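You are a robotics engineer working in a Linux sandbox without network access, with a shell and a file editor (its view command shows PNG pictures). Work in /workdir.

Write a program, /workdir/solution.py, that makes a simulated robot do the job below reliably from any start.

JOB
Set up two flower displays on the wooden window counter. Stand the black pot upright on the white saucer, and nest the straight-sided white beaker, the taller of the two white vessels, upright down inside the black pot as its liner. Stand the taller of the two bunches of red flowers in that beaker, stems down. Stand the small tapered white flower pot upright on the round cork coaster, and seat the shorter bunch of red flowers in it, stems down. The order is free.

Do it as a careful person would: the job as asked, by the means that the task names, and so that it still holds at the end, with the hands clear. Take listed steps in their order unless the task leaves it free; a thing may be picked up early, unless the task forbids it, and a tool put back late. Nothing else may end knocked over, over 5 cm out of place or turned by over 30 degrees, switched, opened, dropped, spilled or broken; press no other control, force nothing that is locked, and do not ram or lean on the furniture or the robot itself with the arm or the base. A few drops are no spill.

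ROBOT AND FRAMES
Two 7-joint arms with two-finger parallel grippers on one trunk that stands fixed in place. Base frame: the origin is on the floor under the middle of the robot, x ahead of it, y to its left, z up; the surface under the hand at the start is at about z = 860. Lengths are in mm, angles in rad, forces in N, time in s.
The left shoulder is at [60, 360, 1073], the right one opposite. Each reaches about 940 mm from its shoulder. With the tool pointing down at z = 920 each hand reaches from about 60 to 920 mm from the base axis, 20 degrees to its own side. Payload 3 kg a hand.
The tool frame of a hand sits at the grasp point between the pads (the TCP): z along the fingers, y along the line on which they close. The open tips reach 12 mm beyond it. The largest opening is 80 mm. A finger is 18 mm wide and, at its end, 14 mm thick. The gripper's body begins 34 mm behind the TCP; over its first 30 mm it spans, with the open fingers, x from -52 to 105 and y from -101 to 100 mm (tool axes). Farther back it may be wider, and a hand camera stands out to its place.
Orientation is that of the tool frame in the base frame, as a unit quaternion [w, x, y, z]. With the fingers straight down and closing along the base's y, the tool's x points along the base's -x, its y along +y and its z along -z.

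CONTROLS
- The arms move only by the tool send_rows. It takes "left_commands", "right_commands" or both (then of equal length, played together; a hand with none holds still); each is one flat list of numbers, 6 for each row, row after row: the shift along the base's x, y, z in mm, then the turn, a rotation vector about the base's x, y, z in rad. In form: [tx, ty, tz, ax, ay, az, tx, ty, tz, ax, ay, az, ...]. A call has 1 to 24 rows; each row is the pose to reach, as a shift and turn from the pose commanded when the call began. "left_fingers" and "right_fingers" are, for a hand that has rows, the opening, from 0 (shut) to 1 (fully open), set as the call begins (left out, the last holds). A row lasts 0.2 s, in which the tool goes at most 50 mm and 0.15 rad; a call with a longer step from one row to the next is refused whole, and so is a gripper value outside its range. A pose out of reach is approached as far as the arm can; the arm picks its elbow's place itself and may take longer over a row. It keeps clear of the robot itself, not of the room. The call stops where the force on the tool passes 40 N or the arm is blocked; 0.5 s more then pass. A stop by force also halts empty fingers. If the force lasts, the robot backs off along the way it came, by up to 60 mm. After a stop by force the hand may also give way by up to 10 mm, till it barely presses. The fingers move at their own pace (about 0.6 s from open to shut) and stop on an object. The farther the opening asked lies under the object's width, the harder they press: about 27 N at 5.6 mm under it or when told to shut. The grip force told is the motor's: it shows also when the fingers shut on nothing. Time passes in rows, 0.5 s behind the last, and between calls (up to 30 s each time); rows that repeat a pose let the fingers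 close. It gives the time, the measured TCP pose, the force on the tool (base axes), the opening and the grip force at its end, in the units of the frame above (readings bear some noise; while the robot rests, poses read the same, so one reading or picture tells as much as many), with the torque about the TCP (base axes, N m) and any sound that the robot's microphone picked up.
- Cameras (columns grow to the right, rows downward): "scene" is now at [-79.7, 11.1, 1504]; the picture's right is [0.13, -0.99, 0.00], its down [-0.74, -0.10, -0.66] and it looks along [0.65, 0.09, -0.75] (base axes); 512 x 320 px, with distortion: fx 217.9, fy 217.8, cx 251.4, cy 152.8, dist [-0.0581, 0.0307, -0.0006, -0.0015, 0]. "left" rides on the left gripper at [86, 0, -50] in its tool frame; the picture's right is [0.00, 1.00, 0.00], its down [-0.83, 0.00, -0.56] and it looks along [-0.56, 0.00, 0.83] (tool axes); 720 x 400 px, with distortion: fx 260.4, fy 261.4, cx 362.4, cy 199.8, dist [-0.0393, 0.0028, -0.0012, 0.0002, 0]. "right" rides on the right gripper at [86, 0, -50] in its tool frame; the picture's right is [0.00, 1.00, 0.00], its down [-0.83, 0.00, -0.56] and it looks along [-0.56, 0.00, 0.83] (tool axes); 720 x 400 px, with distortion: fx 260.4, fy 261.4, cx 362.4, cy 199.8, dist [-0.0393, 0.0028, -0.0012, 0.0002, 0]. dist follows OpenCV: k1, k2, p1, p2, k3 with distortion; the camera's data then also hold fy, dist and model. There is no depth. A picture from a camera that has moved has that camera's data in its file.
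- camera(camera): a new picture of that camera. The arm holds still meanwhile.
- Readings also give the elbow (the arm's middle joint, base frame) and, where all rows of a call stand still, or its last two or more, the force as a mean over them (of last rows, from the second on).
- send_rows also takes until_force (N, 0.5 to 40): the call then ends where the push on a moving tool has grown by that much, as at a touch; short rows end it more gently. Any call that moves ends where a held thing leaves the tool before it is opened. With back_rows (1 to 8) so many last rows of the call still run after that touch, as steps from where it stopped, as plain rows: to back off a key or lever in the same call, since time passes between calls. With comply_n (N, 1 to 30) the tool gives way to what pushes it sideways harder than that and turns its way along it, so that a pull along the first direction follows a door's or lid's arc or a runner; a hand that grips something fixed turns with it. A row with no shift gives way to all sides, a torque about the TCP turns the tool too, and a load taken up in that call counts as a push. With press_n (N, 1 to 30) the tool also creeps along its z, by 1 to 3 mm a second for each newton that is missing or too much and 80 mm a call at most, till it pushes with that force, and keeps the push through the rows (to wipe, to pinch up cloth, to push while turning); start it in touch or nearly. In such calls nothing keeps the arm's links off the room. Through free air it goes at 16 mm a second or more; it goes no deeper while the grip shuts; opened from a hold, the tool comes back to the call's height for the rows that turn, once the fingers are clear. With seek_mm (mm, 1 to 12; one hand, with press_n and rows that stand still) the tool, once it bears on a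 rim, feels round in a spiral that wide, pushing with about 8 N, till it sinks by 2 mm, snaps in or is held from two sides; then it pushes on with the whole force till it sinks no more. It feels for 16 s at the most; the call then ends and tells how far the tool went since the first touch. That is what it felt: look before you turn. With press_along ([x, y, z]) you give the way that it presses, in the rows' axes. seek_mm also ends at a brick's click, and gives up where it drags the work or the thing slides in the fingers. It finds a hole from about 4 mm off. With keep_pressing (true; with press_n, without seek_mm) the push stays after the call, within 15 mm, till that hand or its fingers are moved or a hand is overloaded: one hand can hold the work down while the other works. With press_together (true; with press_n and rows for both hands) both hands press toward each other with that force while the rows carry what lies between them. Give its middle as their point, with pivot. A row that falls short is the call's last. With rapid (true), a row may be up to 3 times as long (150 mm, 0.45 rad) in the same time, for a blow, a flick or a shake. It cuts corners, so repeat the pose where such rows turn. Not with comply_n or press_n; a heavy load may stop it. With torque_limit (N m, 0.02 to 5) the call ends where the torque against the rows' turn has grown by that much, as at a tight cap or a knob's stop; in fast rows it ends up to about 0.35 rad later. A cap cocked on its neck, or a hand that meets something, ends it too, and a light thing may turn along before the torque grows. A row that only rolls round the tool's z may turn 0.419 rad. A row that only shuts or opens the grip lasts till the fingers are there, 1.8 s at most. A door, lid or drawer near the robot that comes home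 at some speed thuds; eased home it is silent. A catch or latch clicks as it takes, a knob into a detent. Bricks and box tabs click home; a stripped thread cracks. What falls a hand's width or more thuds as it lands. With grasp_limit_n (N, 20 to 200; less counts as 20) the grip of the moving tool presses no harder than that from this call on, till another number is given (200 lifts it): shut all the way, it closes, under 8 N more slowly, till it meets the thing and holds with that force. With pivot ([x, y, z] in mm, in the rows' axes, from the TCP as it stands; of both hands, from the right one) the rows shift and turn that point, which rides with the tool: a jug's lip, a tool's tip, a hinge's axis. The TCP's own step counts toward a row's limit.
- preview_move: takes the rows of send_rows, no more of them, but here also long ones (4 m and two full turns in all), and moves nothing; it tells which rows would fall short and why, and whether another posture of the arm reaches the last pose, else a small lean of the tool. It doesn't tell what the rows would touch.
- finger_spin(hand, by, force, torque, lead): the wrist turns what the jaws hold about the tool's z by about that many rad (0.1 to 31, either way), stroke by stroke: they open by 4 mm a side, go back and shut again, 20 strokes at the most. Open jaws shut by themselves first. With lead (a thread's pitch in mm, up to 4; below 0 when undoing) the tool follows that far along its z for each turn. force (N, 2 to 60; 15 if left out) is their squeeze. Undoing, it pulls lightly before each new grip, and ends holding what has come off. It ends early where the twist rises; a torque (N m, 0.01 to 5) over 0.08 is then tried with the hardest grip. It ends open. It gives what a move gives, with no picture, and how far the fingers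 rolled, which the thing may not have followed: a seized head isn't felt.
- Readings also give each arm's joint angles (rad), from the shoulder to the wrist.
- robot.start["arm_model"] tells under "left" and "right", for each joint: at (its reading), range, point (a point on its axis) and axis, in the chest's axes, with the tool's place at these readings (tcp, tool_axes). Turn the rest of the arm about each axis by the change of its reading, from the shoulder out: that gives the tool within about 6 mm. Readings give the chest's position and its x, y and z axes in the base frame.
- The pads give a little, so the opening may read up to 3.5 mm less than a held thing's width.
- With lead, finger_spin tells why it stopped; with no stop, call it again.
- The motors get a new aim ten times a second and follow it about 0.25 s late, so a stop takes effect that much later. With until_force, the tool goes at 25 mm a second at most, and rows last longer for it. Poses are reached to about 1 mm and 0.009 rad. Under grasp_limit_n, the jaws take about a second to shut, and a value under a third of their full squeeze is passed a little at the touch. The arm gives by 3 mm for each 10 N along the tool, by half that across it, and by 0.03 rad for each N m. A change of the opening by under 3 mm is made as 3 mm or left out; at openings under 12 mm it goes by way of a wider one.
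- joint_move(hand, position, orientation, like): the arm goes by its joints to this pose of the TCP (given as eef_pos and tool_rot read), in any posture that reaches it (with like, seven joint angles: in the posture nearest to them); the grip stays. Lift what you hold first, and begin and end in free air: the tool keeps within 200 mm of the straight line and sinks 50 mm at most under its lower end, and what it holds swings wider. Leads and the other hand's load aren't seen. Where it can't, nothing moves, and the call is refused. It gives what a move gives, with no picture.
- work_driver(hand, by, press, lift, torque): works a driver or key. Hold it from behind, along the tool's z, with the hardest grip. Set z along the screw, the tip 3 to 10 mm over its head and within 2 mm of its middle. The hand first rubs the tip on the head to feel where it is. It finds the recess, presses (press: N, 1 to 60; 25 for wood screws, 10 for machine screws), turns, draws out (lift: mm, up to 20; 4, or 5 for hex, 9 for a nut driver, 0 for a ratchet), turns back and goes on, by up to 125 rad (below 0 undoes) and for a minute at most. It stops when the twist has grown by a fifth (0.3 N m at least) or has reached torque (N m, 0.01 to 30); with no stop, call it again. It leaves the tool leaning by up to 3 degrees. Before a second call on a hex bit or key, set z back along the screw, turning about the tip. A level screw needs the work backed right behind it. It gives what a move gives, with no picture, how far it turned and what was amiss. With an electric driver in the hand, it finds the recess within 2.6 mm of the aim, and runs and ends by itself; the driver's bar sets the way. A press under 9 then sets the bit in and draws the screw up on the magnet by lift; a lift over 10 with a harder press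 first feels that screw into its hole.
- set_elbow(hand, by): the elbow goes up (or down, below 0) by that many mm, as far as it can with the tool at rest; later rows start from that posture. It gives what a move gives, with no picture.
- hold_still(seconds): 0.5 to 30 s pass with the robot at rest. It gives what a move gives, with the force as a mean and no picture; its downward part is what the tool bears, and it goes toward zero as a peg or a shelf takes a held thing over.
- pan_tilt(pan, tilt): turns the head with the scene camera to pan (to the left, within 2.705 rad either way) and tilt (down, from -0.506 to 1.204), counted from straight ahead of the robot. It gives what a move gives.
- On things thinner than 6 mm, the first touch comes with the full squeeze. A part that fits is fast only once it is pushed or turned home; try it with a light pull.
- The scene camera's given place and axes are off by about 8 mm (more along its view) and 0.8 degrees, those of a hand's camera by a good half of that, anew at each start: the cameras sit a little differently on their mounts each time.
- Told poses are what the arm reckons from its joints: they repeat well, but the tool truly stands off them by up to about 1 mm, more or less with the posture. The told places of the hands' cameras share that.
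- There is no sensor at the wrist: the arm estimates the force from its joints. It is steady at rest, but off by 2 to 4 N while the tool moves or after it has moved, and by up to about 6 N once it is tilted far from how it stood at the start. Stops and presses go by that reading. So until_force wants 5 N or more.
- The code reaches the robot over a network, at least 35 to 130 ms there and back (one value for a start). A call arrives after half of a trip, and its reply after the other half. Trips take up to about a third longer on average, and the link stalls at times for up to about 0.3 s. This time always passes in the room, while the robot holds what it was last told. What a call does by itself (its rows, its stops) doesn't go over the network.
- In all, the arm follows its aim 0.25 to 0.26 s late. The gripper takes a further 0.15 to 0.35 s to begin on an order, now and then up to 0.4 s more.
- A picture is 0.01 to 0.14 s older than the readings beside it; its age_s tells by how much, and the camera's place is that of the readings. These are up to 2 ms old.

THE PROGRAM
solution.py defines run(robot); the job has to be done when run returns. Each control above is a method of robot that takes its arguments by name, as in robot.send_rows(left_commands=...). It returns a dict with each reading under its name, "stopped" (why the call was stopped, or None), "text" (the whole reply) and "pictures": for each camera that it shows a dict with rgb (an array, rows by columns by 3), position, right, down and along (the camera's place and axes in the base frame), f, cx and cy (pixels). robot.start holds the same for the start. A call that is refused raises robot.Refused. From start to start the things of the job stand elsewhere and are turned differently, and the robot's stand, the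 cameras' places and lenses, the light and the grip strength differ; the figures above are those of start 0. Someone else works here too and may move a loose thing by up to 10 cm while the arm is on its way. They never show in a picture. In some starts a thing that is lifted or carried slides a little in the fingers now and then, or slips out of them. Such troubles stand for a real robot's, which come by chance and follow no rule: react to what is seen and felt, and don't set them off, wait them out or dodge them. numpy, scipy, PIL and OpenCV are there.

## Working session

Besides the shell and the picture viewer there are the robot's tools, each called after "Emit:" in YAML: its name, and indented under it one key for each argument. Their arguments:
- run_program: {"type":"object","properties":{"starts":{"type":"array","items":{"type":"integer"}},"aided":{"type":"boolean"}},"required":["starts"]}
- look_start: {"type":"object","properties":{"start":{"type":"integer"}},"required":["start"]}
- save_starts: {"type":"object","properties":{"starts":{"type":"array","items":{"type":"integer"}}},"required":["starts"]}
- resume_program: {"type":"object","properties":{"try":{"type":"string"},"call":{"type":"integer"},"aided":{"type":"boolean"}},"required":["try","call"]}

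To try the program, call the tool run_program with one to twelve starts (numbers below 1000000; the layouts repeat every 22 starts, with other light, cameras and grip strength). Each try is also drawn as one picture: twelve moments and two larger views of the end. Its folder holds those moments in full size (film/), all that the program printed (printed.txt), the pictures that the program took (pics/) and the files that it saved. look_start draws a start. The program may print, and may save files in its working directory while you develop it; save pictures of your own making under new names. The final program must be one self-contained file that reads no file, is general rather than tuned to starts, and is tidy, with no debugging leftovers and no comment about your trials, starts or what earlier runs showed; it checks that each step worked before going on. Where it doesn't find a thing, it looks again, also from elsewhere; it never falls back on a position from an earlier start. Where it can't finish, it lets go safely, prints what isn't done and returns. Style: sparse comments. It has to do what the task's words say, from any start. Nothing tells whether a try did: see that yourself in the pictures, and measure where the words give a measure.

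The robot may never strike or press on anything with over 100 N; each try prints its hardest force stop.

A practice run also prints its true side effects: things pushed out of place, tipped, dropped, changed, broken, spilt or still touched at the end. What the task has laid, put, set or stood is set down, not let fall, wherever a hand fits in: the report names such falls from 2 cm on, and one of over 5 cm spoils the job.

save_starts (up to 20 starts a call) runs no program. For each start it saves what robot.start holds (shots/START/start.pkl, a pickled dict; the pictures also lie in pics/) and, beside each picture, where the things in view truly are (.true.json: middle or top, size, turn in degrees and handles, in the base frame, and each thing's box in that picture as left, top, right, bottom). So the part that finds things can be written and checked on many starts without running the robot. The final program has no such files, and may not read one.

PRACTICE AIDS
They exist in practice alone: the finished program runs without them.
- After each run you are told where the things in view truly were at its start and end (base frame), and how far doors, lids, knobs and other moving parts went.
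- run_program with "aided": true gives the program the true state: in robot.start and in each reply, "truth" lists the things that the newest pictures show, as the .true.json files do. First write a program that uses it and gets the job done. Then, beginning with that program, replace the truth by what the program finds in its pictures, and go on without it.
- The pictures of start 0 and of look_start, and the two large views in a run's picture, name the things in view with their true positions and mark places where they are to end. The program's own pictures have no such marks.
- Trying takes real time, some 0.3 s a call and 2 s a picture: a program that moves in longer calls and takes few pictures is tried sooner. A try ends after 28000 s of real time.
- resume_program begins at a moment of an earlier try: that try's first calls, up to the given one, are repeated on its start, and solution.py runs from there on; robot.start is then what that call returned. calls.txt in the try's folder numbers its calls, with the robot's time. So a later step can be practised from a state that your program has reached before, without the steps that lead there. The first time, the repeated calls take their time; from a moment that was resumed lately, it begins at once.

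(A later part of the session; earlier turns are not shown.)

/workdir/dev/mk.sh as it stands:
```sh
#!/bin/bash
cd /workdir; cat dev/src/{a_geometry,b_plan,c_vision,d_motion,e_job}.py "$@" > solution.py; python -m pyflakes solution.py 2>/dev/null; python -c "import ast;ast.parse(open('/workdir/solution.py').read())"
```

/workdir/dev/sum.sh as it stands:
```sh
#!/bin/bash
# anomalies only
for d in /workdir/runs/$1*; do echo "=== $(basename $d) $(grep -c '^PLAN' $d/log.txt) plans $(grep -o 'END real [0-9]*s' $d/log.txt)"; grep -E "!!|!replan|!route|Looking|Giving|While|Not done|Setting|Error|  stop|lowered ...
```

```bash
cd /workdir; cat dev/src/d_motion.py dev/src/e_job.py; cat dev/spy.py
```

```text
# ---------------------------------------------------------------- moving

class Hands:
    """The robot's controls, with the readings, the commanded poses and the held thing kept up to date."""

    def __init__(self, robot, planner):
        self.robot, self.planner = robot, planner
        self.state = dict(robot.start)
        self.aim = {arm: self.tool(arm) for arm in planner.arms}
        self.held, self.holder, self.in_hand = None, None, None

    def call(self, control, **args):
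        try:
            reply = getattr(self.robot, control)(**args)
        except self.robot.Refused as refusal:
            raise Failed(f"{control} was refused: {refusal}") from None
        self.state.update(reply)
        if self.held:
            pos, rot = self.tool(self.holder)
            self.held.pos, self.held.rot = pos + rot @ self.in_hand[0], rot @ self.in_hand[1]
        return reply

    def joints(self, arm):
        return np.array(self.state[arm.side + "_joint angles"], float)

    def opening(self, arm):
        return self.state[arm.side + "_gripper_width"]

    def tool(self, arm):
        return tool_pose(self.state, arm.side)

    def balls(self, arm):
        centres, radii = arm.balls(self.joints(arm), self.opening(arm))
        return centres[0], radii

    def hold(self, arm, thing):
        pos, rot = self.tool(arm)
        self.held, self.holder, self.in_hand = thing, arm, ((thing.pos - pos) @ rot, rot.T @ thing.rot)

    def fingers(self, arm, opening):
        self.call("send_rows", **{arm.side + "_commands": [0.0] * 6, arm.side + "_fingers": opening / 80})

    def line(self, arm, pos, rot=None, step=12.0, force=None):
        """Move the tool straight to the pose; returns why it stopped on the way, or None."""
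        start, start_rot = self.aim[arm]
        rot = start_rot if rot is None else rot
        move = np.r_[pos - start, to_rotvec(rot @ start_rot.T)]
        count = int(max(norm(move[:3]) / step, norm(move[3:]) / 0.07)) + 1
        guard = {"until_force": force} if force else {}
        for done in range(0, count, 24):
            rows = np.arange(1, min(24, count - done) + 1)[:, None] * move / count
            stopped = self.call("send_rows", **{arm.side + "_commands": rows.ravel().tolist()}, **guard)["stopped"]
            if stopped:
                self.aim[arm] = self.tool(arm)
                return stopped
        self.aim[arm] = (pos, rot)
        if norm(self.tool(arm)[0] - pos) > 6:
            self.aim[arm] = self.tool(arm)
            return "it fell short"
        return None

    def reaches(self, arm, rot, *points):
        """Whether the tool, turned like this, can go straight from point to point."""
        path = [self.joints(arm)]
        for point in points:
            path = arm.follow(path[-1], point, rot)
            if path is None:
                return False
        return True

    def shift(self, arm, by, **how):
        return self.line(arm, self.aim[arm][0] + by, **how)

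    def follow(self, arm, route):
        q = self.joints(arm)
        for waypoint in route:
            for q in np.linspace(q, waypoint, int(np.ceil((np.abs(waypoint - q).max() - 0.04) / 0.8)) + 1)[1:]:
                pos, rot = (a[0] for a in arm.tool(q))
                quat = np.roll(Rotation.from_matrix(rot).as_quat(), 1)
                stopped = self.call("joint_move", hand=arm.side, position=pos.tolist(), orientation=quat.tolist(),
                                    like=q.tolist())["stopped"]
                self.aim[arm] = self.tool(arm) if stopped else (pos, rot)
                if stopped:
                    raise Failed(stopped)

    def go(self, arm, *goals):
        """Move by the joints to the first of these postures to which there is a free way."""
        planner, held = self.planner, self.held if arm is self.holder else None
        planner.avoid(planner.other[arm], [self.joints(planner.other[arm])])
        routes = (planner.route(arm, self.joints(arm), goal, self.opening(arm), held, gaps)
                  for gaps in ROUTE_GAPS for goal in goals)
        route = next(filter(None, routes), None)
        if route is None:
            raise Failed(f"no free way for the {arm.side} arm")
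        self.follow(arm, route)


# ---------------------------------------------------------------- the job

class Job:
    def __init__(self, robot):
        self.start = robot.start
        self.arms = [Arm(robot.start, side) for side in ("left", "right")]
        self.things = make_things()
        self.planner = Planner(self.arms, self.things)
        self.hands = Hands(robot, self.planner)
        self.eyes = Eyes(self.hands, self.planner)
        self.plan = None
        for arm in self.arms:
            for q in (PARKED, self.hands.joints(arm)):
                centres, radii = arm.rough_balls(q)
                self.planner.widen_fence(centres[0, radii < 70], 100)

    def park(self, arm):
        self.hands.go(arm, PARKED)

    def post_camera(self, arm, postures):
        try:
            self.hands.go(arm, *postures[:4])
        except Failed:
            return False
        if self.hands.opening(arm) < 75:
            self.hands.fingers(arm, 80)
        return True

    def overlook(self, arm, point, views, distances):
        """Adds a view down on the point from this hand's camera, unlike the views so far, if the arm can get there."""
        def dislike(sight, right):
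            return sum(3 * np.exp(-norm(sight[:, -1] - view.eye) / 150)
                       + 1.5 * (view.camera is self.eyes.cameras[arm.side]) * np.maximum(0, right @ view.axes[:, 0]) ** 3
                       for view in views)

        other = self.planner.other[arm]
        self.park(other)
        self.planner.avoid(other, [PARKED])
        postures = self.planner.viewpoints(arm, point, self.hands.joints(arm), (1.0, 0.8, 1.25), distances, dislike)
        if self.post_camera(arm, postures):
            views.append(self.eyes.view(arm.side))

    def survey(self):
        eyes, planner = self.eyes, self.planner
        views = [eyes.view(name, picture) for name, picture in self.start["pictures"].items()]
        for arm in self.arms:
            self.park(arm)
        for pan in (None, 0.5, -0.5, 0.0):
            if pan is not None:
                self.hands.call("pan_tilt", pan=pan, tilt=0.75)
            views.append(eyes.view("scene"))
            eyes.find_all(views)
            if len(planner.known()) == len(self.things) and not pan:
                break
        places = [thing.pos for thing in planner.known()] or [np.array([550, 0, TABLE])]
        planner.widen_fence(places, 175)
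        for arm in self.arms:
            for _ in range(4):
                self.overlook(arm, np.mean(places, 0) + 30 * Z, views, (440, 380, 500))
        eyes.slack = 4.0
        eyes.find_all(views)
        eyes.slack = 1.5
        if len(planner.known()) < 3:
            raise Failed("the things weren't found")
        planner.widen_fence([thing.pos for thing in planner.known()], 175)
        planner.counter = np.array([thing.pos[:2] for thing in planner.known()])

    def review(self, point):
        """Looks at everything anew, most closely round the point; what isn't found counts as lost."""
        near, far = sorted(self.arms, key=lambda arm: norm(arm.shoulder - point))
        views, missing = [], []
        for count, arm in enumerate((near, near, far, far, near)):
            self.overlook(arm, point + 30 * Z, views, (340, 420) if count < 2 else (420, 500))
            if count == 1:
                views.append(self.eyes.view("scene"))
            if count > 0:
                missing = self.check_all(views)
                if not missing:
                    break
        for thing in missing:
            thing.pos = None
        self.planner.widen_fence([thing.middle for thing in self.planner.known()] or [point], 100)

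    def check_all(self, views):
        """Updates the things' poses and returns those that aren't found. A bunch in place vouches for what it hides."""
        vouched = set()
        for thing in self.planner.known()[::-1]:
            like, weight = self.eyes.shows(thing, views)
            if thing.seated and (thing in vouched or not thing.round and like > Eyes.CLEAR and weight > Eyes.VISIBLE):
                vouched.add(thing.host)
        return [thing for thing in self.things if thing not in vouched
                and (thing.pos is None or self.eyes.locate(thing, views) is False)
                and not self.eyes.search(thing, views, WORKSPACE)]

    def check_grip(self, stopped=None):
        plan = self.plan
        if not plan.grip.width[0] < self.hands.opening(plan.arm) < plan.grip.width[1]:
            raise Failed(f"the {plan.thing.name} isn't in the hand")
        if stopped:
            raise Failed(stopped)

    def take(self):
        plan, hands, eyes = self.plan, self.hands, self.eyes
        arm, grip, thing = plan.arm, plan.grip, plan.thing
        planned_pos, planned_rot = thing.pos + thing.rot @ grip.pos, thing.rot
        lift = np.diff(arm.tool(plan.lift[[0, -1]])[0], axis=0)[0]
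        self.planner.failed_grasps.append((arm, planned_pos, planned_rot @ grip.rot))
        self.park(self.planner.other[arm])
        hands.fingers(arm, grip.free)
        hands.go(arm, plan.approach[0])
        for look in range(5):
            before = thing.middle
            views = [eyes.view(arm.side)]
            if not eyes.locate(thing, views):
                views.append(eyes.view("scene"))
                if not eyes.locate(thing, views):
                    raise Failed(f"the {thing.name} isn't seen at its place")
            rot = grip.frame(thing.rot, planned_rot)
            pos = thing.pos + rot @ grip.pos
            if eyes.glance(views) or norm(pos - planned_pos) > 12 or norm(to_rotvec(rot @ planned_rot.T)) > 0.3:
                raise Failed("things have moved")
            if not hands.reaches(arm, rot @ grip.rot, pos + rot @ grip.back, pos, pos + lift):
                raise Failed(f"the {thing.name} needs another grasp")
            if look > 0 and norm(thing.middle - before) < 2:
                break
            hands.line(arm, pos + rot @ grip.back, rot @ grip.rot)
        else:
            raise Failed(f"the {thing.name} doesn't keep still")

        stopped = hands.line(arm, pos, rot @ grip.rot, step=4, force=9)
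        like, weight = eyes.shows(thing, [eyes.view(arm.side)])
        if norm(hands.tool(arm)[0] - pos) > 5 or (like < 0.15 and weight > 0.3):
            hands.shift(arm, rot @ grip.back, step=6)
            raise Failed(stopped or f"the {thing.name} isn't between the fingers")
        hands.fingers(arm, grip.tight)
        hands.hold(arm, thing)
        self.check_grip()
        self.check_grip(hands.shift(arm, lift, step=8))
        before = thing.middle
        eyes.refit_held([eyes.view(arm.side)])
        if norm(thing.middle - before) > 9 and len(self.planner.failed_grasps) < 8:
            hands.shift(arm, -lift, step=4, force=7)
            self.let_go()
            raise Failed(f"the {thing.name} slides in the fingers")
        self.planner.failed_grasps.pop()

    def post_watcher(self):
        """Sets the free hand's camera to watch the set-down along the line on which the fingers close."""
        plan, planner = self.plan, self.planner
        arm, watcher = plan.arm, planner.other[plan.arm]
        centres, radii = arm.rough_balls(plan.descent[0])
        body = norm(centres[0] - arm.tool(plan.descent[0])[0]) > 50
        closing = arm.tool(plan.descent[0])[1][0, :, 1]

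        def dislike(sight, right):
            gap = (norm(sight[:, :, None] - centres[0, body]) - radii[body]).min((1, 2))
            return (np.maximum(0, 12 - gap) / 8) ** 2 + 3 * (right @ closing) ** 2

        planner.avoid(arm, [plan.descent[0], plan.descent[-1], plan.retreat[-1]])
        point = (plan.goal + 3 * plan.thing.pos) / 4
        postures = planner.viewpoints(watcher, point, self.hands.joints(watcher), (0.5, 0.35, 0.7),
                                      (230, 290, 360, 440), dislike)
        if not self.post_camera(watcher, postures):
            self.park(watcher)
        return watcher.side

    def replan_set_down(self, to_host):
        """Plans the set-down anew for the thing as it now sits in the hand: on its host, else on the counter."""
        plan, planner = self.plan, self.planner
        arm, thing = plan.arm, plan.thing
        self.park(planner.other[arm])
        planner.avoid(planner.other[arm], [PARKED])
        pos, rot = self.hands.tool(arm)
        grip = replace(plan.grip, pos=(pos - thing.pos) @ thing.rot, rot=thing.rot.T @ rot)
        goals = [(thing.host, thing.goal)] if to_host else []
        for host, goal in goals + [(None, spot) for spot in planner.free_spots(thing)]:
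            drop = planner.set_down(arm, thing, grip, goal, self.hands.joints(arm))
            if drop:
                self.plan = Plan(thing, host, arm, grip, plan.approach, plan.lift, *drop)
                return
        raise Failed(f"there is no way to set the {thing.name} down")

    def locate_host(self, views):
        """Updates the goal. A host that is sunk in another hardly shows, so it is taken to move with that one."""
        host = self.plan.host
        outer = host.host if host.sunk else host
        before, offset = outer.pos, host.pos - outer.pos
        seen = self.eyes.locate(outer, views)
        sight = unit((outer.pos - views[-1].eye) * [1, 1, 0])
        depth = (outer.pos - before) @ sight
        if abs(depth) < 8 and self.eyes.shows(outer, views[:1])[1] < Eyes.VISIBLE:
            outer.pos = outer.pos - depth * sight  # the watcher's low view alone tells depth badly
        host.pos = outer.pos + offset
        if seen is False or not host.done:
            raise Failed(f"the {host.name} isn't at its place")
        self.plan.goal = self.plan.thing.goal

    def line_up(self, cameras, aside):
        """Stands the held thing upright over its goal, `aside` along the closing line; False if that takes a new plan."""
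        plan, hands, eyes = self.plan, self.hands, self.eyes
        arm, thing = plan.arm, plan.thing
        hover, hover_rot = (a[0] for a in arm.tool(plan.descent[0]))
        for look in range(4):
            views = [eyes.view(name) for name in cameras]
            self.check_grip()
            eyes.glance(views)
            if plan.host:
                self.locate_host(views)
            eyes.refit_held(views)
            pos, rot = hands.tool(arm)
            goal = plan.goal + aside * rot[:, 1] * [1, 1, 0]
            tilt = to_rotvec(swing(thing.rot[:, 2], Z)) * (thing.lean > 0.025)
            for left in (0, 0.05, 0.1, 0.14):
                turn = from_rotvec(unit(tilt) * max(0, norm(tilt) - left))
                low = goal + turn @ (pos - thing.pos)
                high = np.r_[low[:2], max(hover[2], low[2] + 15)]
                if hands.reaches(arm, turn @ rot, high, low + plan.short * Z):
                    break
            else:
                return False
            if norm(high - hover) > 18 or norm(to_rotvec(turn @ rot @ hover_rot.T)) > 0.2:
                return False
            settled = look > 0 and norm((goal - thing.pos)[:2]) < 2.5
            self.check_grip(hands.line(arm, hands.aim[arm][0] + high - pos, turn @ hands.aim[arm][1], step=6))
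            if settled:
                break
        return True

    def lower(self):
        """Lowers the held thing till it touches; False if it does so too early, and then it is raised again."""
        plan, hands = self.plan, self.hands
        arm, thing = plan.arm, plan.thing
        top, short = hands.aim[arm][0], plan.short
        if not hands.shift(arm, (plan.goal[2] + short + 14 - thing.pos[2]) * Z, step=3, force=8):
            hands.shift(arm, -(short + 20) * Z, step=2, force=6)
        self.check_grip()
        if thing.pos[2] - plan.goal[2] > short + 7:
            self.check_grip(hands.line(arm, top, step=6))
            return False
        if short:
            hands.shift(arm, 2 * Z)
        return True

    def let_go(self):
        plan, hands = self.plan, self.hands
        hands.held = None
        hands.fingers(plan.arm, plan.grip.free)
        hands.shift(plan.arm, hands.aim[plan.arm][1] @ plan.grip.rot.T @ plan.grip.back, step=5, force=15)

    def put(self):
        cameras, misses = None, 0
        for attempt in range(8):
            if cameras is None:
                self.hands.go(self.plan.arm, self.plan.descent[0])
                self.check_grip()
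                cameras = [self.plan.arm.side, self.post_watcher()]
            lined_up = self.line_up(cameras, (0, 4, -4)[misses % 3])
            if lined_up and self.lower():
                break
            misses += lined_up
            if not lined_up or misses % 3 == 0:
                self.replan_set_down(self.plan.host and attempt < 4 and misses < 3)
                cameras = None
        else:
            raise Failed(f"the {self.plan.thing.name} couldn't be set down")
        plan, thing = self.plan, self.plan.thing
        self.let_go()
        thing.pos, thing.rot = np.r_[thing.pos[:2], plan.goal[2]], swing(thing.rot[:, 2], Z) @ thing.rot
        seen = self.eyes.locate(thing, [self.eyes.view(name) for name in cameras])
        if not seen or (plan.host and not thing.seated):
            raise Failed(f"the {thing.name} isn't seen standing in its place")

    def free_hand(self):
        """After a failure: sets down what is still held, and draws the hand up and away."""
        plan, hands = self.plan, self.hands
        if not hands.held:
            return
        if plan.grip.width[0] < hands.opening(plan.arm) < plan.grip.width[1]:
            try:
                self.replan_set_down(False)
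                hands.go(plan.arm, self.plan.descent[0])
            except Failed as failure:
                print("Setting it down where it is:", failure)
            hands.shift(plan.arm, (TABLE - 6 - plan.thing.pos[2]) * Z, step=3, force=7)
        self.let_go()
        plan.thing.pos = np.r_[plan.thing.pos[:2], TABLE]
        plan.thing.rot = swing(plan.thing.rot[:, 2], Z) @ plan.thing.rot

    def work(self):
        self.survey()
        doubt, idle = None, 0
        for _ in range(30):
            try:
                self.free_hand()
                if doubt is not None:
                    self.review(doubt)
                    doubt = None
                self.plan = self.planner.next_carry()
                if self.plan:
                    idle, doubt = 0, self.plan.thing.pos
                    self.take()
                    self.put()
                    doubt = None
                    continue
                undone = [thing.pos[:2] for thing in self.planner.known() if not thing.done]
                self.review(np.r_[undone[idle % len(undone)] if undone else self.planner.counter.mean(0), TABLE])
                idle += 1
                if idle > 2 or all(thing.done for thing in self.things):
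                    return
            except Failed as failure:
                print("Looking again:", failure)
                if self.plan and self.plan.thing.pos is not None:
                    doubt = np.r_[self.plan.thing.middle[:2], TABLE]

    def finish(self):
        for action in (self.free_hand, *(lambda arm=arm: self.park(arm) for arm in self.arms)):
            try:
                action()
            except Failed as failure:
                print("While clearing the hands:", failure)
        undone = [f"{thing.name} on the {thing.host.name}" for thing in self.things if thing.host and not thing.done]
        print("Not done: " + "; ".join(undone) if undone else "Both flower displays are set up.")


def run(robot):
    job = Job(robot)
    try:
        job.work()
    except Failed as failure:
        print("Giving up:", failure)
    job.finish()


# ---- development harness: logs estimates against the truth
import sys,pickle,time as _time; sys.path.insert(0,'/workdir/dev')
import base as _base
_run=run
def run(robot):
    NM={'pot':'black pot','small':'small pot','tall':'tall bunch','short':'short bunch'}
    sys.stdout=open('log.txt','w',buffering=1)
    np.set_printoptions(precision=1,suppress=True,linewidth=170)
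    if 'arm_model' not in robot.start or len(robot.start.get('pictures',{}))<3:
        robot.start['pictures']={c:robot.camera(camera=c)['pictures'][c] for c in('scene','left','right')}
        robot.start.setdefault('arm_model',pickle.load(open('/workdir/shots/0/start.pkl','rb'))['arm_model'])
    TR={}; J=[None]; rec=[]; t00=_time.time()
    def truth(r,c=''):
        for n,t in _base.things(r.get('truth') or []).items():
            n=NM.get(n,n); held=J[0] and J[0].hands.held
            if n in TR and not(held and held.name==n) and norm(np.subtract(t['centre'],TR[n]['centre']))>11:
                print('   !!MOVED',n,TR[n]['centre'],t['centre'],'tilt',t['tilt'],c,r['clock'])
            TR[n]=t
    truth(robot.start)
    def err(t):
        if t.pos is None: return 'none'
        if t.name not in TR: return str(t.middle)
        T=TR[t.name]; s='%s lean %.0f/%.0f'%(t.middle-T['centre'],np.degrees(t.lean),T['tilt'])
        if not t.round and t.lean<.5: s+=' yaw %.0f'%((np.degrees(np.arctan2(t.rot[1,0],t.rot[0,0]))-T['yaw']+90)%180-90)
        return s
    def wrap(cls,name,after):
        f=getattr(cls,name)
        def g(self,*a,**k):
            t0=_time.time(); r=f(self,*a,**k); after(self,r,_time.time()-t0,*a,**k); return r
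        setattr(cls,name,g)
    wrap(Job,'__init__',lambda s,r,dt,*a:J.__setitem__(0,s))
    def called(s,r,dt,c,**k):
        truth(r,c)
        if r.get('stopped') and 'as much as was asked' not in r['stopped']: print('   !!STOP',c,r['stopped'][:140])
        if 'hook' in globals(): hook(J[0],c,k,r)
    wrap(Hands,'call',called)
    wrap(Hands,'line',lambda s,r,dt,arm,pos,*a,**k:r and print('      stop',r[:60],'left',pos-s.tool(arm)[0],'F',s.state[arm.side+'_wrist_force']) if norm(pos-s.tool(arm)[0])>17 or (r and 'asked' not in r) else 0)
    wrap(Planner,'route',lambda s,r,dt,*a:(r is None or dt>2.5) and print('      !route',a[0].side,r and len(r),a[-1],'%.0fs'%dt))
    def inhand():
        h=J[0].hands; p,r=h.tool(h.holder); return 'inhand %s'%((np.array(TR[h.held.name]['centre'])-p)@r) if h.held.name in TR else ''
    def viewed(s,v,dt,name,picture=None):
        p=dict(v.picture); p['rgb']=cv2.imencode('.png',p['rgb'])[1]; h=s.hands
        rec.append(dict(name=name,pic=p,truth=dict(TR),state={k:x for k,x in h.state.items() if k not in('pictures','truth')},held=h.held and h.held.name,
            est={t.name:(t.pos,t.rot) for t in s.planner.things},cams={n:c.error for n,c in s.cameras.items()}))
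        v.index=len(rec)-1
    wrap(Eyes,'view',viewed)
    idx=lambda views:[v.index for v in views]
    wrap(Eyes,'find_all',lambda s,r,dt,views:print('find_all %d views %.0fs'%(len(views),dt),*['\n     %-11s %s %s'%(t.name,err(t),t.pos is not None and '%.2f(%.1f)'%s.shows(t,views)) for t in s.planner.things],'\n    ',[c.error*[1,1,1,57,57,57] for c in s.cameras.values()]))
    wrap(Eyes,'locate',lambda s,r,dt,t,views:print('    locate',t.name,r,err(t),'%.2f(%.1f)'%s.shows(t,views),idx(views)))
    wrap(Eyes,'search',lambda s,r,dt,t,views,spots,may_lie=True:may_lie and print('    !search',t.name,r,err(t),len(spots),'%.0fs'%dt,idx(views)))
    wrap(Eyes,'refit_held',lambda s,r,dt,views:print('    held',s.hands.held.name,err(s.hands.held),*['%.2f(%.1f)'%s.shows(s.hands.held,[v]) for v in views],idx(views),inhand()))
    wrap(Planner,'next_carry',lambda s,p,dt:print('PLAN',p and '%s -> %s %s cost %.1f lean %.0f'%(p.thing.name,p.host.name if p.host else p.goal,p.arm.side,p.cost,np.degrees(np.arccos(-p.grip.rot[2,2]))),'%.0fs'%dt,'clock',J[0].hands.state['clock']))
    wrap(Job,'take',lambda s,r,dt:print('    taken w',s.hands.opening(s.plan.arm),err(s.plan.thing),inhand()))
    wrap(Job,'lower',lambda s,r,dt:print('    lowered',r,'above %.1f'%(s.plan.thing.pos[2]-s.plan.goal[2]),err(s.plan.thing)))
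    wrap(Job,'replan_set_down',lambda s,r,dt,*a:print('    !replanned',s.plan.goal))
    wrap(Job,'review',lambda s,r,dt,*a:print('  reviewed %.0fs'%dt))
    try: _run(robot)
    finally:
        print('END real %.0fs'%(_time.time()-t00),{n:(t['centre'],t['tilt']) for n,t in TR.items()})
        pickle.dump(rec,open('rec.pkl','wb'))
```

```bash
cd /workdir; dev/mk.sh dev/spy.py
```

```text
(no output)
```

Emit:
run_program:
  starts: [18,40,37,41,25,24,11,13,14,16,22,23]
  aided: true

```text
start 18: the program ran to its end; ended at 441 s after 278 calls; force stops 0; side effects: none; picture: runs/020_start18/film.png
truly, at the start (base frame, mm): flower pot middle [607.0, -118.0, 903.0], turned -102.0 degrees; saucer middle [901.0, -151.0, 870.0], turned -158.0 degrees; beaker middle [647.0, 101.0, 895.0], turned -141.0 degrees; flowers yellow pot top [607.0, -118.0, 865.0], turned -102.0 degrees; bunch of flowers middle [880.0, -317.0, 945.0], turned -168.0 degrees; shelf cup top [647.0, 101.0, 864.0], turned -141.0 degrees; flower pot middle [735.0, -257.0, 888.0], turned -57.0 degrees; coaster middle [460.0, -189.0, 863.0], turned 15.0 degrees; bunch of flowers middle [900.0, 80.0, 910.0], turned -131.0 degrees; flowers red pot top [735.0, -257.0, 865.0], turned -57.0 degrees
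truly, at the end (base frame, mm): flower pot middle [902.0, -152.0, 909.0], turned 177.0 degrees; saucer middle [901.0, -151.0, 870.0], turned -158.0 degrees; beaker middle [903.0, -152.0, 906.0], turned 2.0 degrees; bunch of flowers middle [906.0, -150.0, 962.0], turned -152.0 degrees; flower pot middle [423.0, -200.0, 894.0], turned 60.0 degrees; coaster middle [423.0, -198.0, 863.0], turned 42.0 degrees; bunch of flowers middle [424.0, -199.0, 920.0], turned 144.0 degrees; flowers red pot top [423.0, -200.0, 871.0], turned 60.0 degrees

start 40: the program ran to its end; ended at 375 s after 238 calls; force stops 0; side effects: none; picture: runs/020_start40/film.png
truly, at the start (base frame, mm): flower pot middle [607.0, -118.0, 903.0], turned -102.0 degrees; saucer middle [901.0, -151.0, 870.0], turned -158.0 degrees; beaker middle [647.0, 101.0, 895.0], turned -141.0 degrees; bunch of flowers middle [880.0, -317.0, 945.0], turned -168.0 degrees; shelf cup top [647.0, 101.0, 864.0], turned -141.0 degrees; flower pot middle [735.0, -257.0, 888.0], turned -56.0 degrees; coaster middle [460.0, -189.0, 863.0], turned 15.0 degrees; bunch of flowers middle [900.0, 81.0, 910.0], turned -131.0 degrees; flowers red pot top [735.0, -257.0, 865.0], turned -56.0 degrees
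truly, at the end (base frame, mm): flower pot middle [901.0, -151.0, 909.0], turned -147.0 degrees; saucer middle [901.0, -151.0, 870.0], turned -158.0 degrees; beaker middle [902.0, -150.0, 906.0], turned 3.0 degrees; flowers yellow pot top [901.0, -151.0, 871.0], turned -147.0 degrees; bunch of flowers middle [907.0, -149.0, 962.0], turned -140.0 degrees; flower pot middle [460.0, -189.0, 894.0], turned -42.0 degrees; coaster middle [460.0, -189.0, 863.0], turned 15.0 degrees; bunch of flowers middle [459.0, -189.0, 920.0], turned 145.0 degrees; flowers red pot top [460.0, -189.0, 871.0], turned -42.0 degrees

start 37: the program did not end by itself; ended at 48 s after 33 calls; force stops 0; side effects: none; picture: runs/020_start37/film.png
truly, at the start (base frame, mm): flower pot middle [433.0, 237.0, 903.0], turned 61.0 degrees; saucer middle [747.0, -148.0, 870.0], turned -130.0 degrees; beaker middle [643.0, 253.0, 895.0], turned -180.0 degrees; flowers yellow pot top [433.0, 237.0, 865.0], turned 61.0 degrees; bunch of flowers middle [938.0, -119.0, 945.0], turned 50.0 degrees; shelf cup top [643.0, 253.0, 864.0], turned -180.0 degrees; flower pot middle [540.0, -49.0, 888.0], turned -53.0 degrees; coaster middle [400.0, -134.0, 863.0], turned 43.0 degrees; bunch of flowers middle [873.0, 144.0, 910.0], turned -128.0 degrees; flowers red pot top [540.0, -49.0, 865.0], turned -53.0 degrees
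truly, at the end (base frame, mm): flower pot middle [433.0, 237.0, 903.0], turned 61.0 degrees; saucer middle [747.0, -148.0, 870.0], turned -130.0 degrees; beaker middle [643.0, 253.0, 895.0], turned -180.0 degrees; flowers yellow pot top [433.0, 237.0, 865.0], turned 61.0 degrees; bunch of flowers middle [938.0, -119.0, 945.0], turned 50.0 degrees; shelf cup top [643.0, 253.0, 864.0], turned -180.0 degrees; flower pot middle [540.0, -49.0, 888.0], turned -53.0 degrees; coaster middle [400.0, -134.0, 863.0], turned 43.0 degrees; bunch of flowers middle [873.0, 144.0, 910.0], turned -128.0 degrees; flowers red pot top [540.0, -49.0, 865.0], turned -53.0 degrees

start 41: the program ran to its end; ended at 342 s after 244 calls; force stops 0; side effects: none; picture: runs/020_start41/film.png
truly, at the start (base frame, mm): flower pot middle [506.0, -257.0, 903.0], turned 63.0 degrees; saucer middle [699.0, -341.0, 870.0], turned 107.0 degrees; beaker middle [630.0, -107.0, 895.0], turned 47.0 degrees; bunch of flowers middle [850.0, -461.0, 945.0], turned -90.0 degrees; shelf cup top [630.0, -107.0, 864.0], turned 47.0 degrees; flower pot middle [650.0, -540.0, 888.0], turned -90.0 degrees; coaster middle [364.0, -181.0, 863.0], turned -8.0 degrees; bunch of flowers middle [929.0, -274.0, 910.0], turned 104.0 degrees; flowers red pot top [650.0, -540.0, 865.0], turned -90.0 degrees
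truly, at the end (base frame, mm): flower pot middle [701.0, -342.0, 909.0], turned 55.0 degrees; saucer middle [699.0, -341.0, 870.0], turned 107.0 degrees; beaker middle [703.0, -343.0, 906.0], turned 21.0 degrees; bunch of flowers middle [704.0, -336.0, 962.0], turned -51.0 degrees; flower pot middle [364.0, -181.0, 894.0], turned -75.0 degrees; coaster middle [364.0, -181.0, 863.0], turned -8.0 degrees; bunch of flowers middle [364.0, -180.0, 920.0], turned -77.0 degrees; flowers red pot top [364.0, -181.0, 871.0], turned -75.0 degrees

start 25: the program ran to its end; ended at 273 s after 198 calls; force stops 0; side effects: none; picture: runs/020_start25/film.png
truly, at the start (base frame, mm): flower pot middle [428.0, 6.0, 903.0], turned 107.0 degrees; saucer middle [705.0, -153.0, 870.0], turned -11.0 degrees; beaker middle [669.0, -2.0, 895.0], turned 0.0 degrees; flowers yellow pot top [428.0, 6.0, 865.0], turned 107.0 degrees; bunch of flowers middle [874.0, -188.0, 945.0], turned 67.0 degrees; shelf cup top [669.0, -2.0, 864.0], turned 0.0 degrees; flower pot middle [700.0, -351.0, 888.0], turned -90.0 degrees; coaster middle [342.0, -184.0, 863.0], turned 84.0 degrees; bunch of flowers middle [928.0, 53.0, 910.0], turned 167.0 degrees; flowers red pot top [700.0, -351.0, 865.0], turned -90.0 degrees
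truly, at the end (base frame, mm): flower pot middle [707.0, -151.0, 909.0], turned 72.0 degrees; saucer middle [705.0, -153.0, 870.0], turned -11.0 degrees; beaker middle [708.0, -155.0, 906.0], turned -25.0 degrees; flowers yellow pot top [707.0, -151.0, 871.0], turned 72.0 degrees; bunch of flowers middle [706.0, -147.0, 962.0], turned 94.0 degrees; flower pot middle [344.0, -184.0, 894.0], turned -75.0 degrees; coaster middle [342.0, -184.0, 863.0], turned 84.0 degrees; bunch of flowers middle [342.0, -183.0, 920.0], turned 93.0 degrees; flowers red pot top [344.0, -184.0, 871.0], turned -75.0 degrees

start 24: the program ran to its end; ended at 280 s after 200 calls; force stops 0; side effects: none; picture: runs/020_start24/film.png
truly, at the start (base frame, mm): flower pot middle [400.0, -119.0, 903.0], turned 0.0 degrees; saucer middle [798.0, -228.0, 870.0], turned 62.0 degrees; beaker middle [583.0, -173.0, 895.0], turned 136.0 degrees; flowers yellow pot top [400.0, -119.0, 865.0], turned 0.0 degrees; bunch of flowers middle [995.0, -345.0, 945.0], turned -150.0 degrees; shelf cup top [583.0, -173.0, 864.0], turned 136.0 degrees; flower pot middle [794.0, -378.0, 888.0], turned 107.0 degrees; coaster middle [486.0, -307.0, 863.0], turned 2.0 degrees; bunch of flowers middle [810.0, 18.0, 910.0], turned 1.0 degrees; flowers red pot top [794.0, -378.0, 865.0], turned 107.0 degrees
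truly, at the end (base frame, mm): flower pot middle [798.0, -228.0, 909.0], turned -51.0 degrees; saucer middle [798.0, -228.0, 870.0], turned 62.0 degrees; beaker middle [798.0, -228.0, 906.0], turned 119.0 degrees; bunch of flowers middle [798.0, -223.0, 962.0], turned -85.0 degrees; flower pot middle [486.0, -307.0, 894.0], turned 121.0 degrees; coaster middle [486.0, -307.0, 863.0], turned 2.0 degrees; bunch of flowers middle [487.0, -307.0, 920.0], turned -44.0 degrees; flowers red pot top [486.0, -307.0, 871.0], turned 121.0 degrees

start 11: the program ran to its end; ended at 299 s after 213 calls; force stops 0; side effects: none; picture: runs/020_start11/film.png
truly, at the start (base frame, mm): flower pot middle [445.0, -146.0, 903.0], turned 82.0 degrees; saucer middle [611.0, -16.0, 870.0], turned -99.0 degrees; beaker middle [743.0, 201.0, 895.0], turned 79.0 degrees; flowers yellow pot top [445.0, -146.0, 865.0], turned 82.0 degrees; bunch of flowers middle [868.0, -200.0, 945.0], turned -100.0 degrees; shelf cup top [743.0, 201.0, 864.0], turned 79.0 degrees; flower pot middle [559.0, -226.0, 888.0], turned -136.0 degrees; coaster middle [356.0, 86.0, 863.0], turned 9.0 degrees; bunch of flowers middle [813.0, 57.0, 910.0], turned 78.0 degrees; flowers red pot top [559.0, -226.0, 865.0], turned -136.0 degrees
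truly, at the end (base frame, mm): flower pot middle [612.0, -17.0, 909.0], turned 87.0 degrees; saucer middle [611.0, -16.0, 870.0], turned -99.0 degrees; beaker middle [612.0, -16.0, 906.0], turned 68.0 degrees; flowers yellow pot top [612.0, -17.0, 871.0], turned 87.0 degrees; bunch of flowers middle [609.0, -13.0, 962.0], turned -13.0 degrees; flower pot middle [354.0, 87.0, 894.0], turned -106.0 degrees; coaster middle [356.0, 86.0, 863.0], turned 9.0 degrees; bunch of flowers middle [354.0, 87.0, 920.0], turned 10.0 degrees; flowers red pot top [354.0, 87.0, 871.0], turned -106.0 degrees

start 13: the program ran to its end; ended at 272 s after 197 calls; force stops 0; side effects: none; picture: runs/020_start13/film.png
truly, at the start (base frame, mm): flower pot middle [449.0, 83.0, 903.0], turned -5.0 degrees; saucer middle [599.0, -198.0, 870.0], turned -159.0 degrees; beaker middle [635.0, -32.0, 895.0], turned 19.0 degrees; flowers yellow pot top [449.0, 83.0, 865.0], turned -5.0 degrees; bunch of flowers middle [938.0, -120.0, 945.0], turned -26.0 degrees; shelf cup top [635.0, -32.0, 864.0], turned 19.0 degrees; flower pot middle [360.0, -391.0, 888.0], turned -145.0 degrees; coaster middle [346.0, -79.0, 863.0], turned 178.0 degrees; bunch of flowers middle [777.0, -138.0, 910.0], turned 113.0 degrees; flowers red pot top [360.0, -391.0, 865.0], turned -145.0 degrees
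truly, at the end (base frame, mm): flower pot middle [602.0, -197.0, 909.0], turned -37.0 degrees; saucer middle [599.0, -198.0, 870.0], turned -159.0 degrees; beaker middle [601.0, -197.0, 906.0], turned 12.0 degrees; flowers yellow pot top [602.0, -197.0, 871.0], turned -37.0 degrees; bunch of flowers middle [610.0, -192.0, 962.0], turned -5.0 degrees; shelf cup top [601.0, -197.0, 875.0], turned 12.0 degrees; flower pot middle [348.0, -79.0, 894.0], turned -145.0 degrees; coaster middle [346.0, -79.0, 863.0], turned 178.0 degrees; bunch of flowers middle [348.0, -81.0, 920.0], turned 148.0 degrees

start 14: the program ran to its end; ended at 268 s after 197 calls; force stops 0; side effects: none; picture: runs/020_start14/film.png
truly, at the start (base frame, mm): flower pot middle [410.0, 164.0, 903.0], turned 58.0 degrees; saucer middle [556.0, -72.0, 870.0], turned -167.0 degrees; beaker middle [718.0, 229.0, 895.0], turned 11.0 degrees; bunch of flowers middle [849.0, -92.0, 945.0], turned -12.0 degrees; shelf cup top [718.0, 229.0, 864.0], turned 11.0 degrees; flower pot middle [692.0, -111.0, 888.0], turned -88.0 degrees; coaster middle [401.0, -50.0, 863.0], turned -90.0 degrees; bunch of flowers middle [833.0, 33.0, 910.0], turned 78.0 degrees; flowers red pot top [692.0, -111.0, 865.0], turned -88.0 degrees
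truly, at the end (base frame, mm): flower pot middle [556.0, -73.0, 909.0], turned 63.0 degrees; saucer middle [556.0, -72.0, 870.0], turned -167.0 degrees; beaker middle [556.0, -75.0, 906.0], turned -23.0 degrees; flowers yellow pot top [556.0, -73.0, 871.0], turned 63.0 degrees; bunch of flowers middle [549.0, -83.0, 962.0], turned -88.0 degrees; flower pot middle [401.0, -54.0, 894.0], turned -57.0 degrees; coaster middle [401.0, -50.0, 863.0], turned -90.0 degrees; bunch of flowers middle [402.0, -55.0, 920.0], turned 15.0 degrees; flowers red pot top [401.0, -54.0, 871.0], turned -57.0 degrees

start 16: the program ran to its end; ended at 280 s after 196 calls; force stops 0; side effects: none; picture: runs/020_start16/film.png
truly, at the start (base frame, mm): flower pot middle [369.0, 72.0, 903.0], turned 109.0 degrees; saucer middle [593.0, -404.0, 870.0], turned -118.0 degrees; beaker middle [673.0, 71.0, 895.0], turned 50.0 degrees; bunch of flowers middle [933.0, -299.0, 945.0], turned -148.0 degrees; shelf cup top [673.0, 71.0, 864.0], turned 50.0 degrees; flower pot middle [440.0, -410.0, 888.0], turned 75.0 degrees; coaster middle [447.0, -191.0, 863.0], turned 0.0 degrees; bunch of flowers middle [843.0, -2.0, 910.0], turned -15.0 degrees; flowers red pot top [440.0, -410.0, 865.0], turned 75.0 degrees
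truly, at the end (base frame, mm): flower pot middle [596.0, -406.0, 909.0], turned 6.0 degrees; saucer middle [593.0, -404.0, 870.0], turned -119.0 degrees; beaker middle [596.0, -406.0, 906.0], turned 6.0 degrees; flowers yellow pot top [596.0, -406.0, 871.0], turned 6.0 degrees; bunch of flowers middle [599.0, -415.0, 962.0], turned 132.0 degrees; shelf cup top [596.0, -406.0, 875.0], turned 6.0 degrees; flower pot middle [447.0, -191.0, 894.0], turned 76.0 degrees; coaster middle [447.0, -191.0, 863.0], turned 0.0 degrees; bunch of flowers middle [447.0, -192.0, 920.0], turned -67.0 degrees; flowers red pot top [447.0, -191.0, 871.0], turned 76.0 degrees

start 22: the program ran to its end; ended at 292 s after 208 calls; force stops 0; side effects: none; picture: runs/020_start22/film.png
truly, at the start (base frame, mm): flower pot middle [352.0, 159.0, 903.0], turned 95.0 degrees; saucer middle [591.0, 107.0, 870.0], turned 174.0 degrees; beaker middle [486.0, 244.0, 895.0], turned 43.0 degrees; bunch of flowers middle [771.0, -39.0, 945.0], turned -83.0 degrees; shelf cup top [486.0, 244.0, 864.0], turned 43.0 degrees; flower pot middle [565.0, -200.0, 888.0], turned -159.0 degrees; coaster middle [391.0, -186.0, 863.0], turned 170.0 degrees; bunch of flowers middle [781.0, 252.0, 910.0], turned 145.0 degrees; flowers red pot top [565.0, -200.0, 865.0], turned -159.0 degrees
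truly, at the end (base frame, mm): flower pot middle [593.0, 109.0, 909.0], turned 76.0 degrees; saucer middle [591.0, 107.0, 870.0], turned 174.0 degrees; beaker middle [592.0, 110.0, 906.0], turned 26.0 degrees; flowers yellow pot top [593.0, 109.0, 871.0], turned 76.0 degrees; bunch of flowers middle [592.0, 105.0, 960.0], turned -75.0 degrees; shelf cup top [592.0, 110.0, 875.0], turned 26.0 degrees; flower pot middle [392.0, -186.0, 894.0], turned -160.0 degrees; coaster middle [391.0, -186.0, 863.0], turned 170.0 degrees; bunch of flowers middle [392.0, -187.0, 920.0], turned 102.0 degrees; flowers red pot top [392.0, -186.0, 871.0], turned -160.0 degrees

start 23: the program ran to its end; ended at 339 s after 230 calls; force stops 0; side effects: none; picture: runs/020_start23/film.png
truly, at the start (base frame, mm): flower pot middle [373.0, -160.0, 903.0], turned 78.0 degrees; saucer middle [626.0, -188.0, 870.0], turned 174.0 degrees; beaker middle [500.0, 95.0, 895.0], turned 21.0 degrees; bunch of flowers middle [935.0, -366.0, 945.0], turned 50.0 degrees; shelf cup top [500.0, 95.0, 864.0], turned 21.0 degrees; flower pot middle [485.0, -398.0, 888.0], turned -12.0 degrees; coaster middle [320.0, -17.0, 863.0], turned -41.0 degrees; bunch of flowers middle [916.0, -134.0, 910.0], turned -62.0 degrees; flowers red pot top [485.0, -398.0, 865.0], turned -12.0 degrees
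truly, at the end (base frame, mm): flower pot middle [627.0, -188.0, 909.0], turned 40.0 degrees; saucer middle [626.0, -188.0, 870.0], turned 174.0 degrees; beaker middle [628.0, -189.0, 906.0], turned -8.0 degrees; bunch of flowers middle [629.0, -179.0, 962.0], turned 131.0 degrees; flower pot middle [321.0, -16.0, 894.0], turned 33.0 degrees; coaster middle [320.0, -17.0, 863.0], turned -41.0 degrees; bunch of flowers middle [321.0, -16.0, 920.0], turned -120.0 degrees; flowers red pot top [321.0, -16.0, 871.0], turned 33.0 degrees
```

```bash
cd /workdir; cat runs/020_start37/printed.txt | tail -30; cat runs/020_start37/log.txt | tail -30; ls runs/020_start37; tail -5 runs/020_start37/calls.txt | cut -c1-200; dev/sum.sh 020
```

```text
find_all 4 views 3s 
     saucer      [-6.9 -0.7  0. ] lean 0/0 0.96(2.9) 
     coaster     [-3.3 -0.8 -0.2] lean 0/0 1.00(1.9) 
     small pot   [-4.6 -1.5 -0.3] lean 0/0 0.84(3.1) 
     black pot   [-3.7 -3.  -0.5] lean 0/0 0.87(1.8) 
     beaker      [-5.8 -4.7  0.3] lean 0/0 1.00(3.0) 
     short bunch [-5.7 -2.8 -1.5] lean 0/0 yaw -23 0.95(1.7) 
     tall bunch  [-7.4 -1.9 -1. ] lean 0/0 yaw -23 0.94(2.2) 
     [array([-3.9,  2.1, -5.2, -0.4, -0.2, -0.3]), array([-2.8,  1.1,  2.9,  0.1,  0.1, -0.2]), array([ 1.8, -6.8,  8.1,  0.6,  0.1,  0.1])]
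calls.txt
film
film.png
log.txt
pics
printed.txt
solution.py
29 44.3 s joint_move
30 44.4 s camera
31 46.3 s joint_move
32 48.1 s joint_move
33 48.2 s camera
=== 020_start11 7 plans END real 685s
   !!MOVED beaker [743.0, 201.0, 895.0] [799.0, 182.0, 895.0] tilt 0 joint_move 142.3
Looking again: things have moved
=== 020_start13 6 plans END real 609s
=== 020_start14 6 plans END real 653s
=== 020_start16 6 plans END real 622s
=== 020_start18 10 plans END real 1083s
   !!MOVED small pot [735.0, -257.0, 888.0] [701.0, -300.0, 888.0] tilt 0 joint_move 69.8
Looking again: things have moved
   !!MOVED coaster [460.0, -189.0, 863.0] [422.0, -198.0, 863.0] tilt 0 joint_move 104.9
   !!STOP joint_move stopped (right hand): the held thing left the tool; the commanded pose is now the measured one
Looking again: stopped (right hand): the held thing left the tool; the commanded pose is now the measured one
Looking again: the short bunch needs another grasp
=== 020_start22 7 plans END real 703s
Looking again: things have moved
=== 020_start23 8 plans END real 786s
Looking again: the short bunch needs another grasp
Looking again: the short bunch needs another grasp
=== 020_start24 6 plans END real 633s
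=== 020_start25 6 plans END real 620s
=== 020_start37 0 plans 
=== 020_start40 8 plans END real 853s
Looking again: the short bunch needs another grasp
=== 020_start41 9 plans END real 755s
Looking again: things have moved
Looking again: things have moved
Looking again: the short bunch needs another grasp
```

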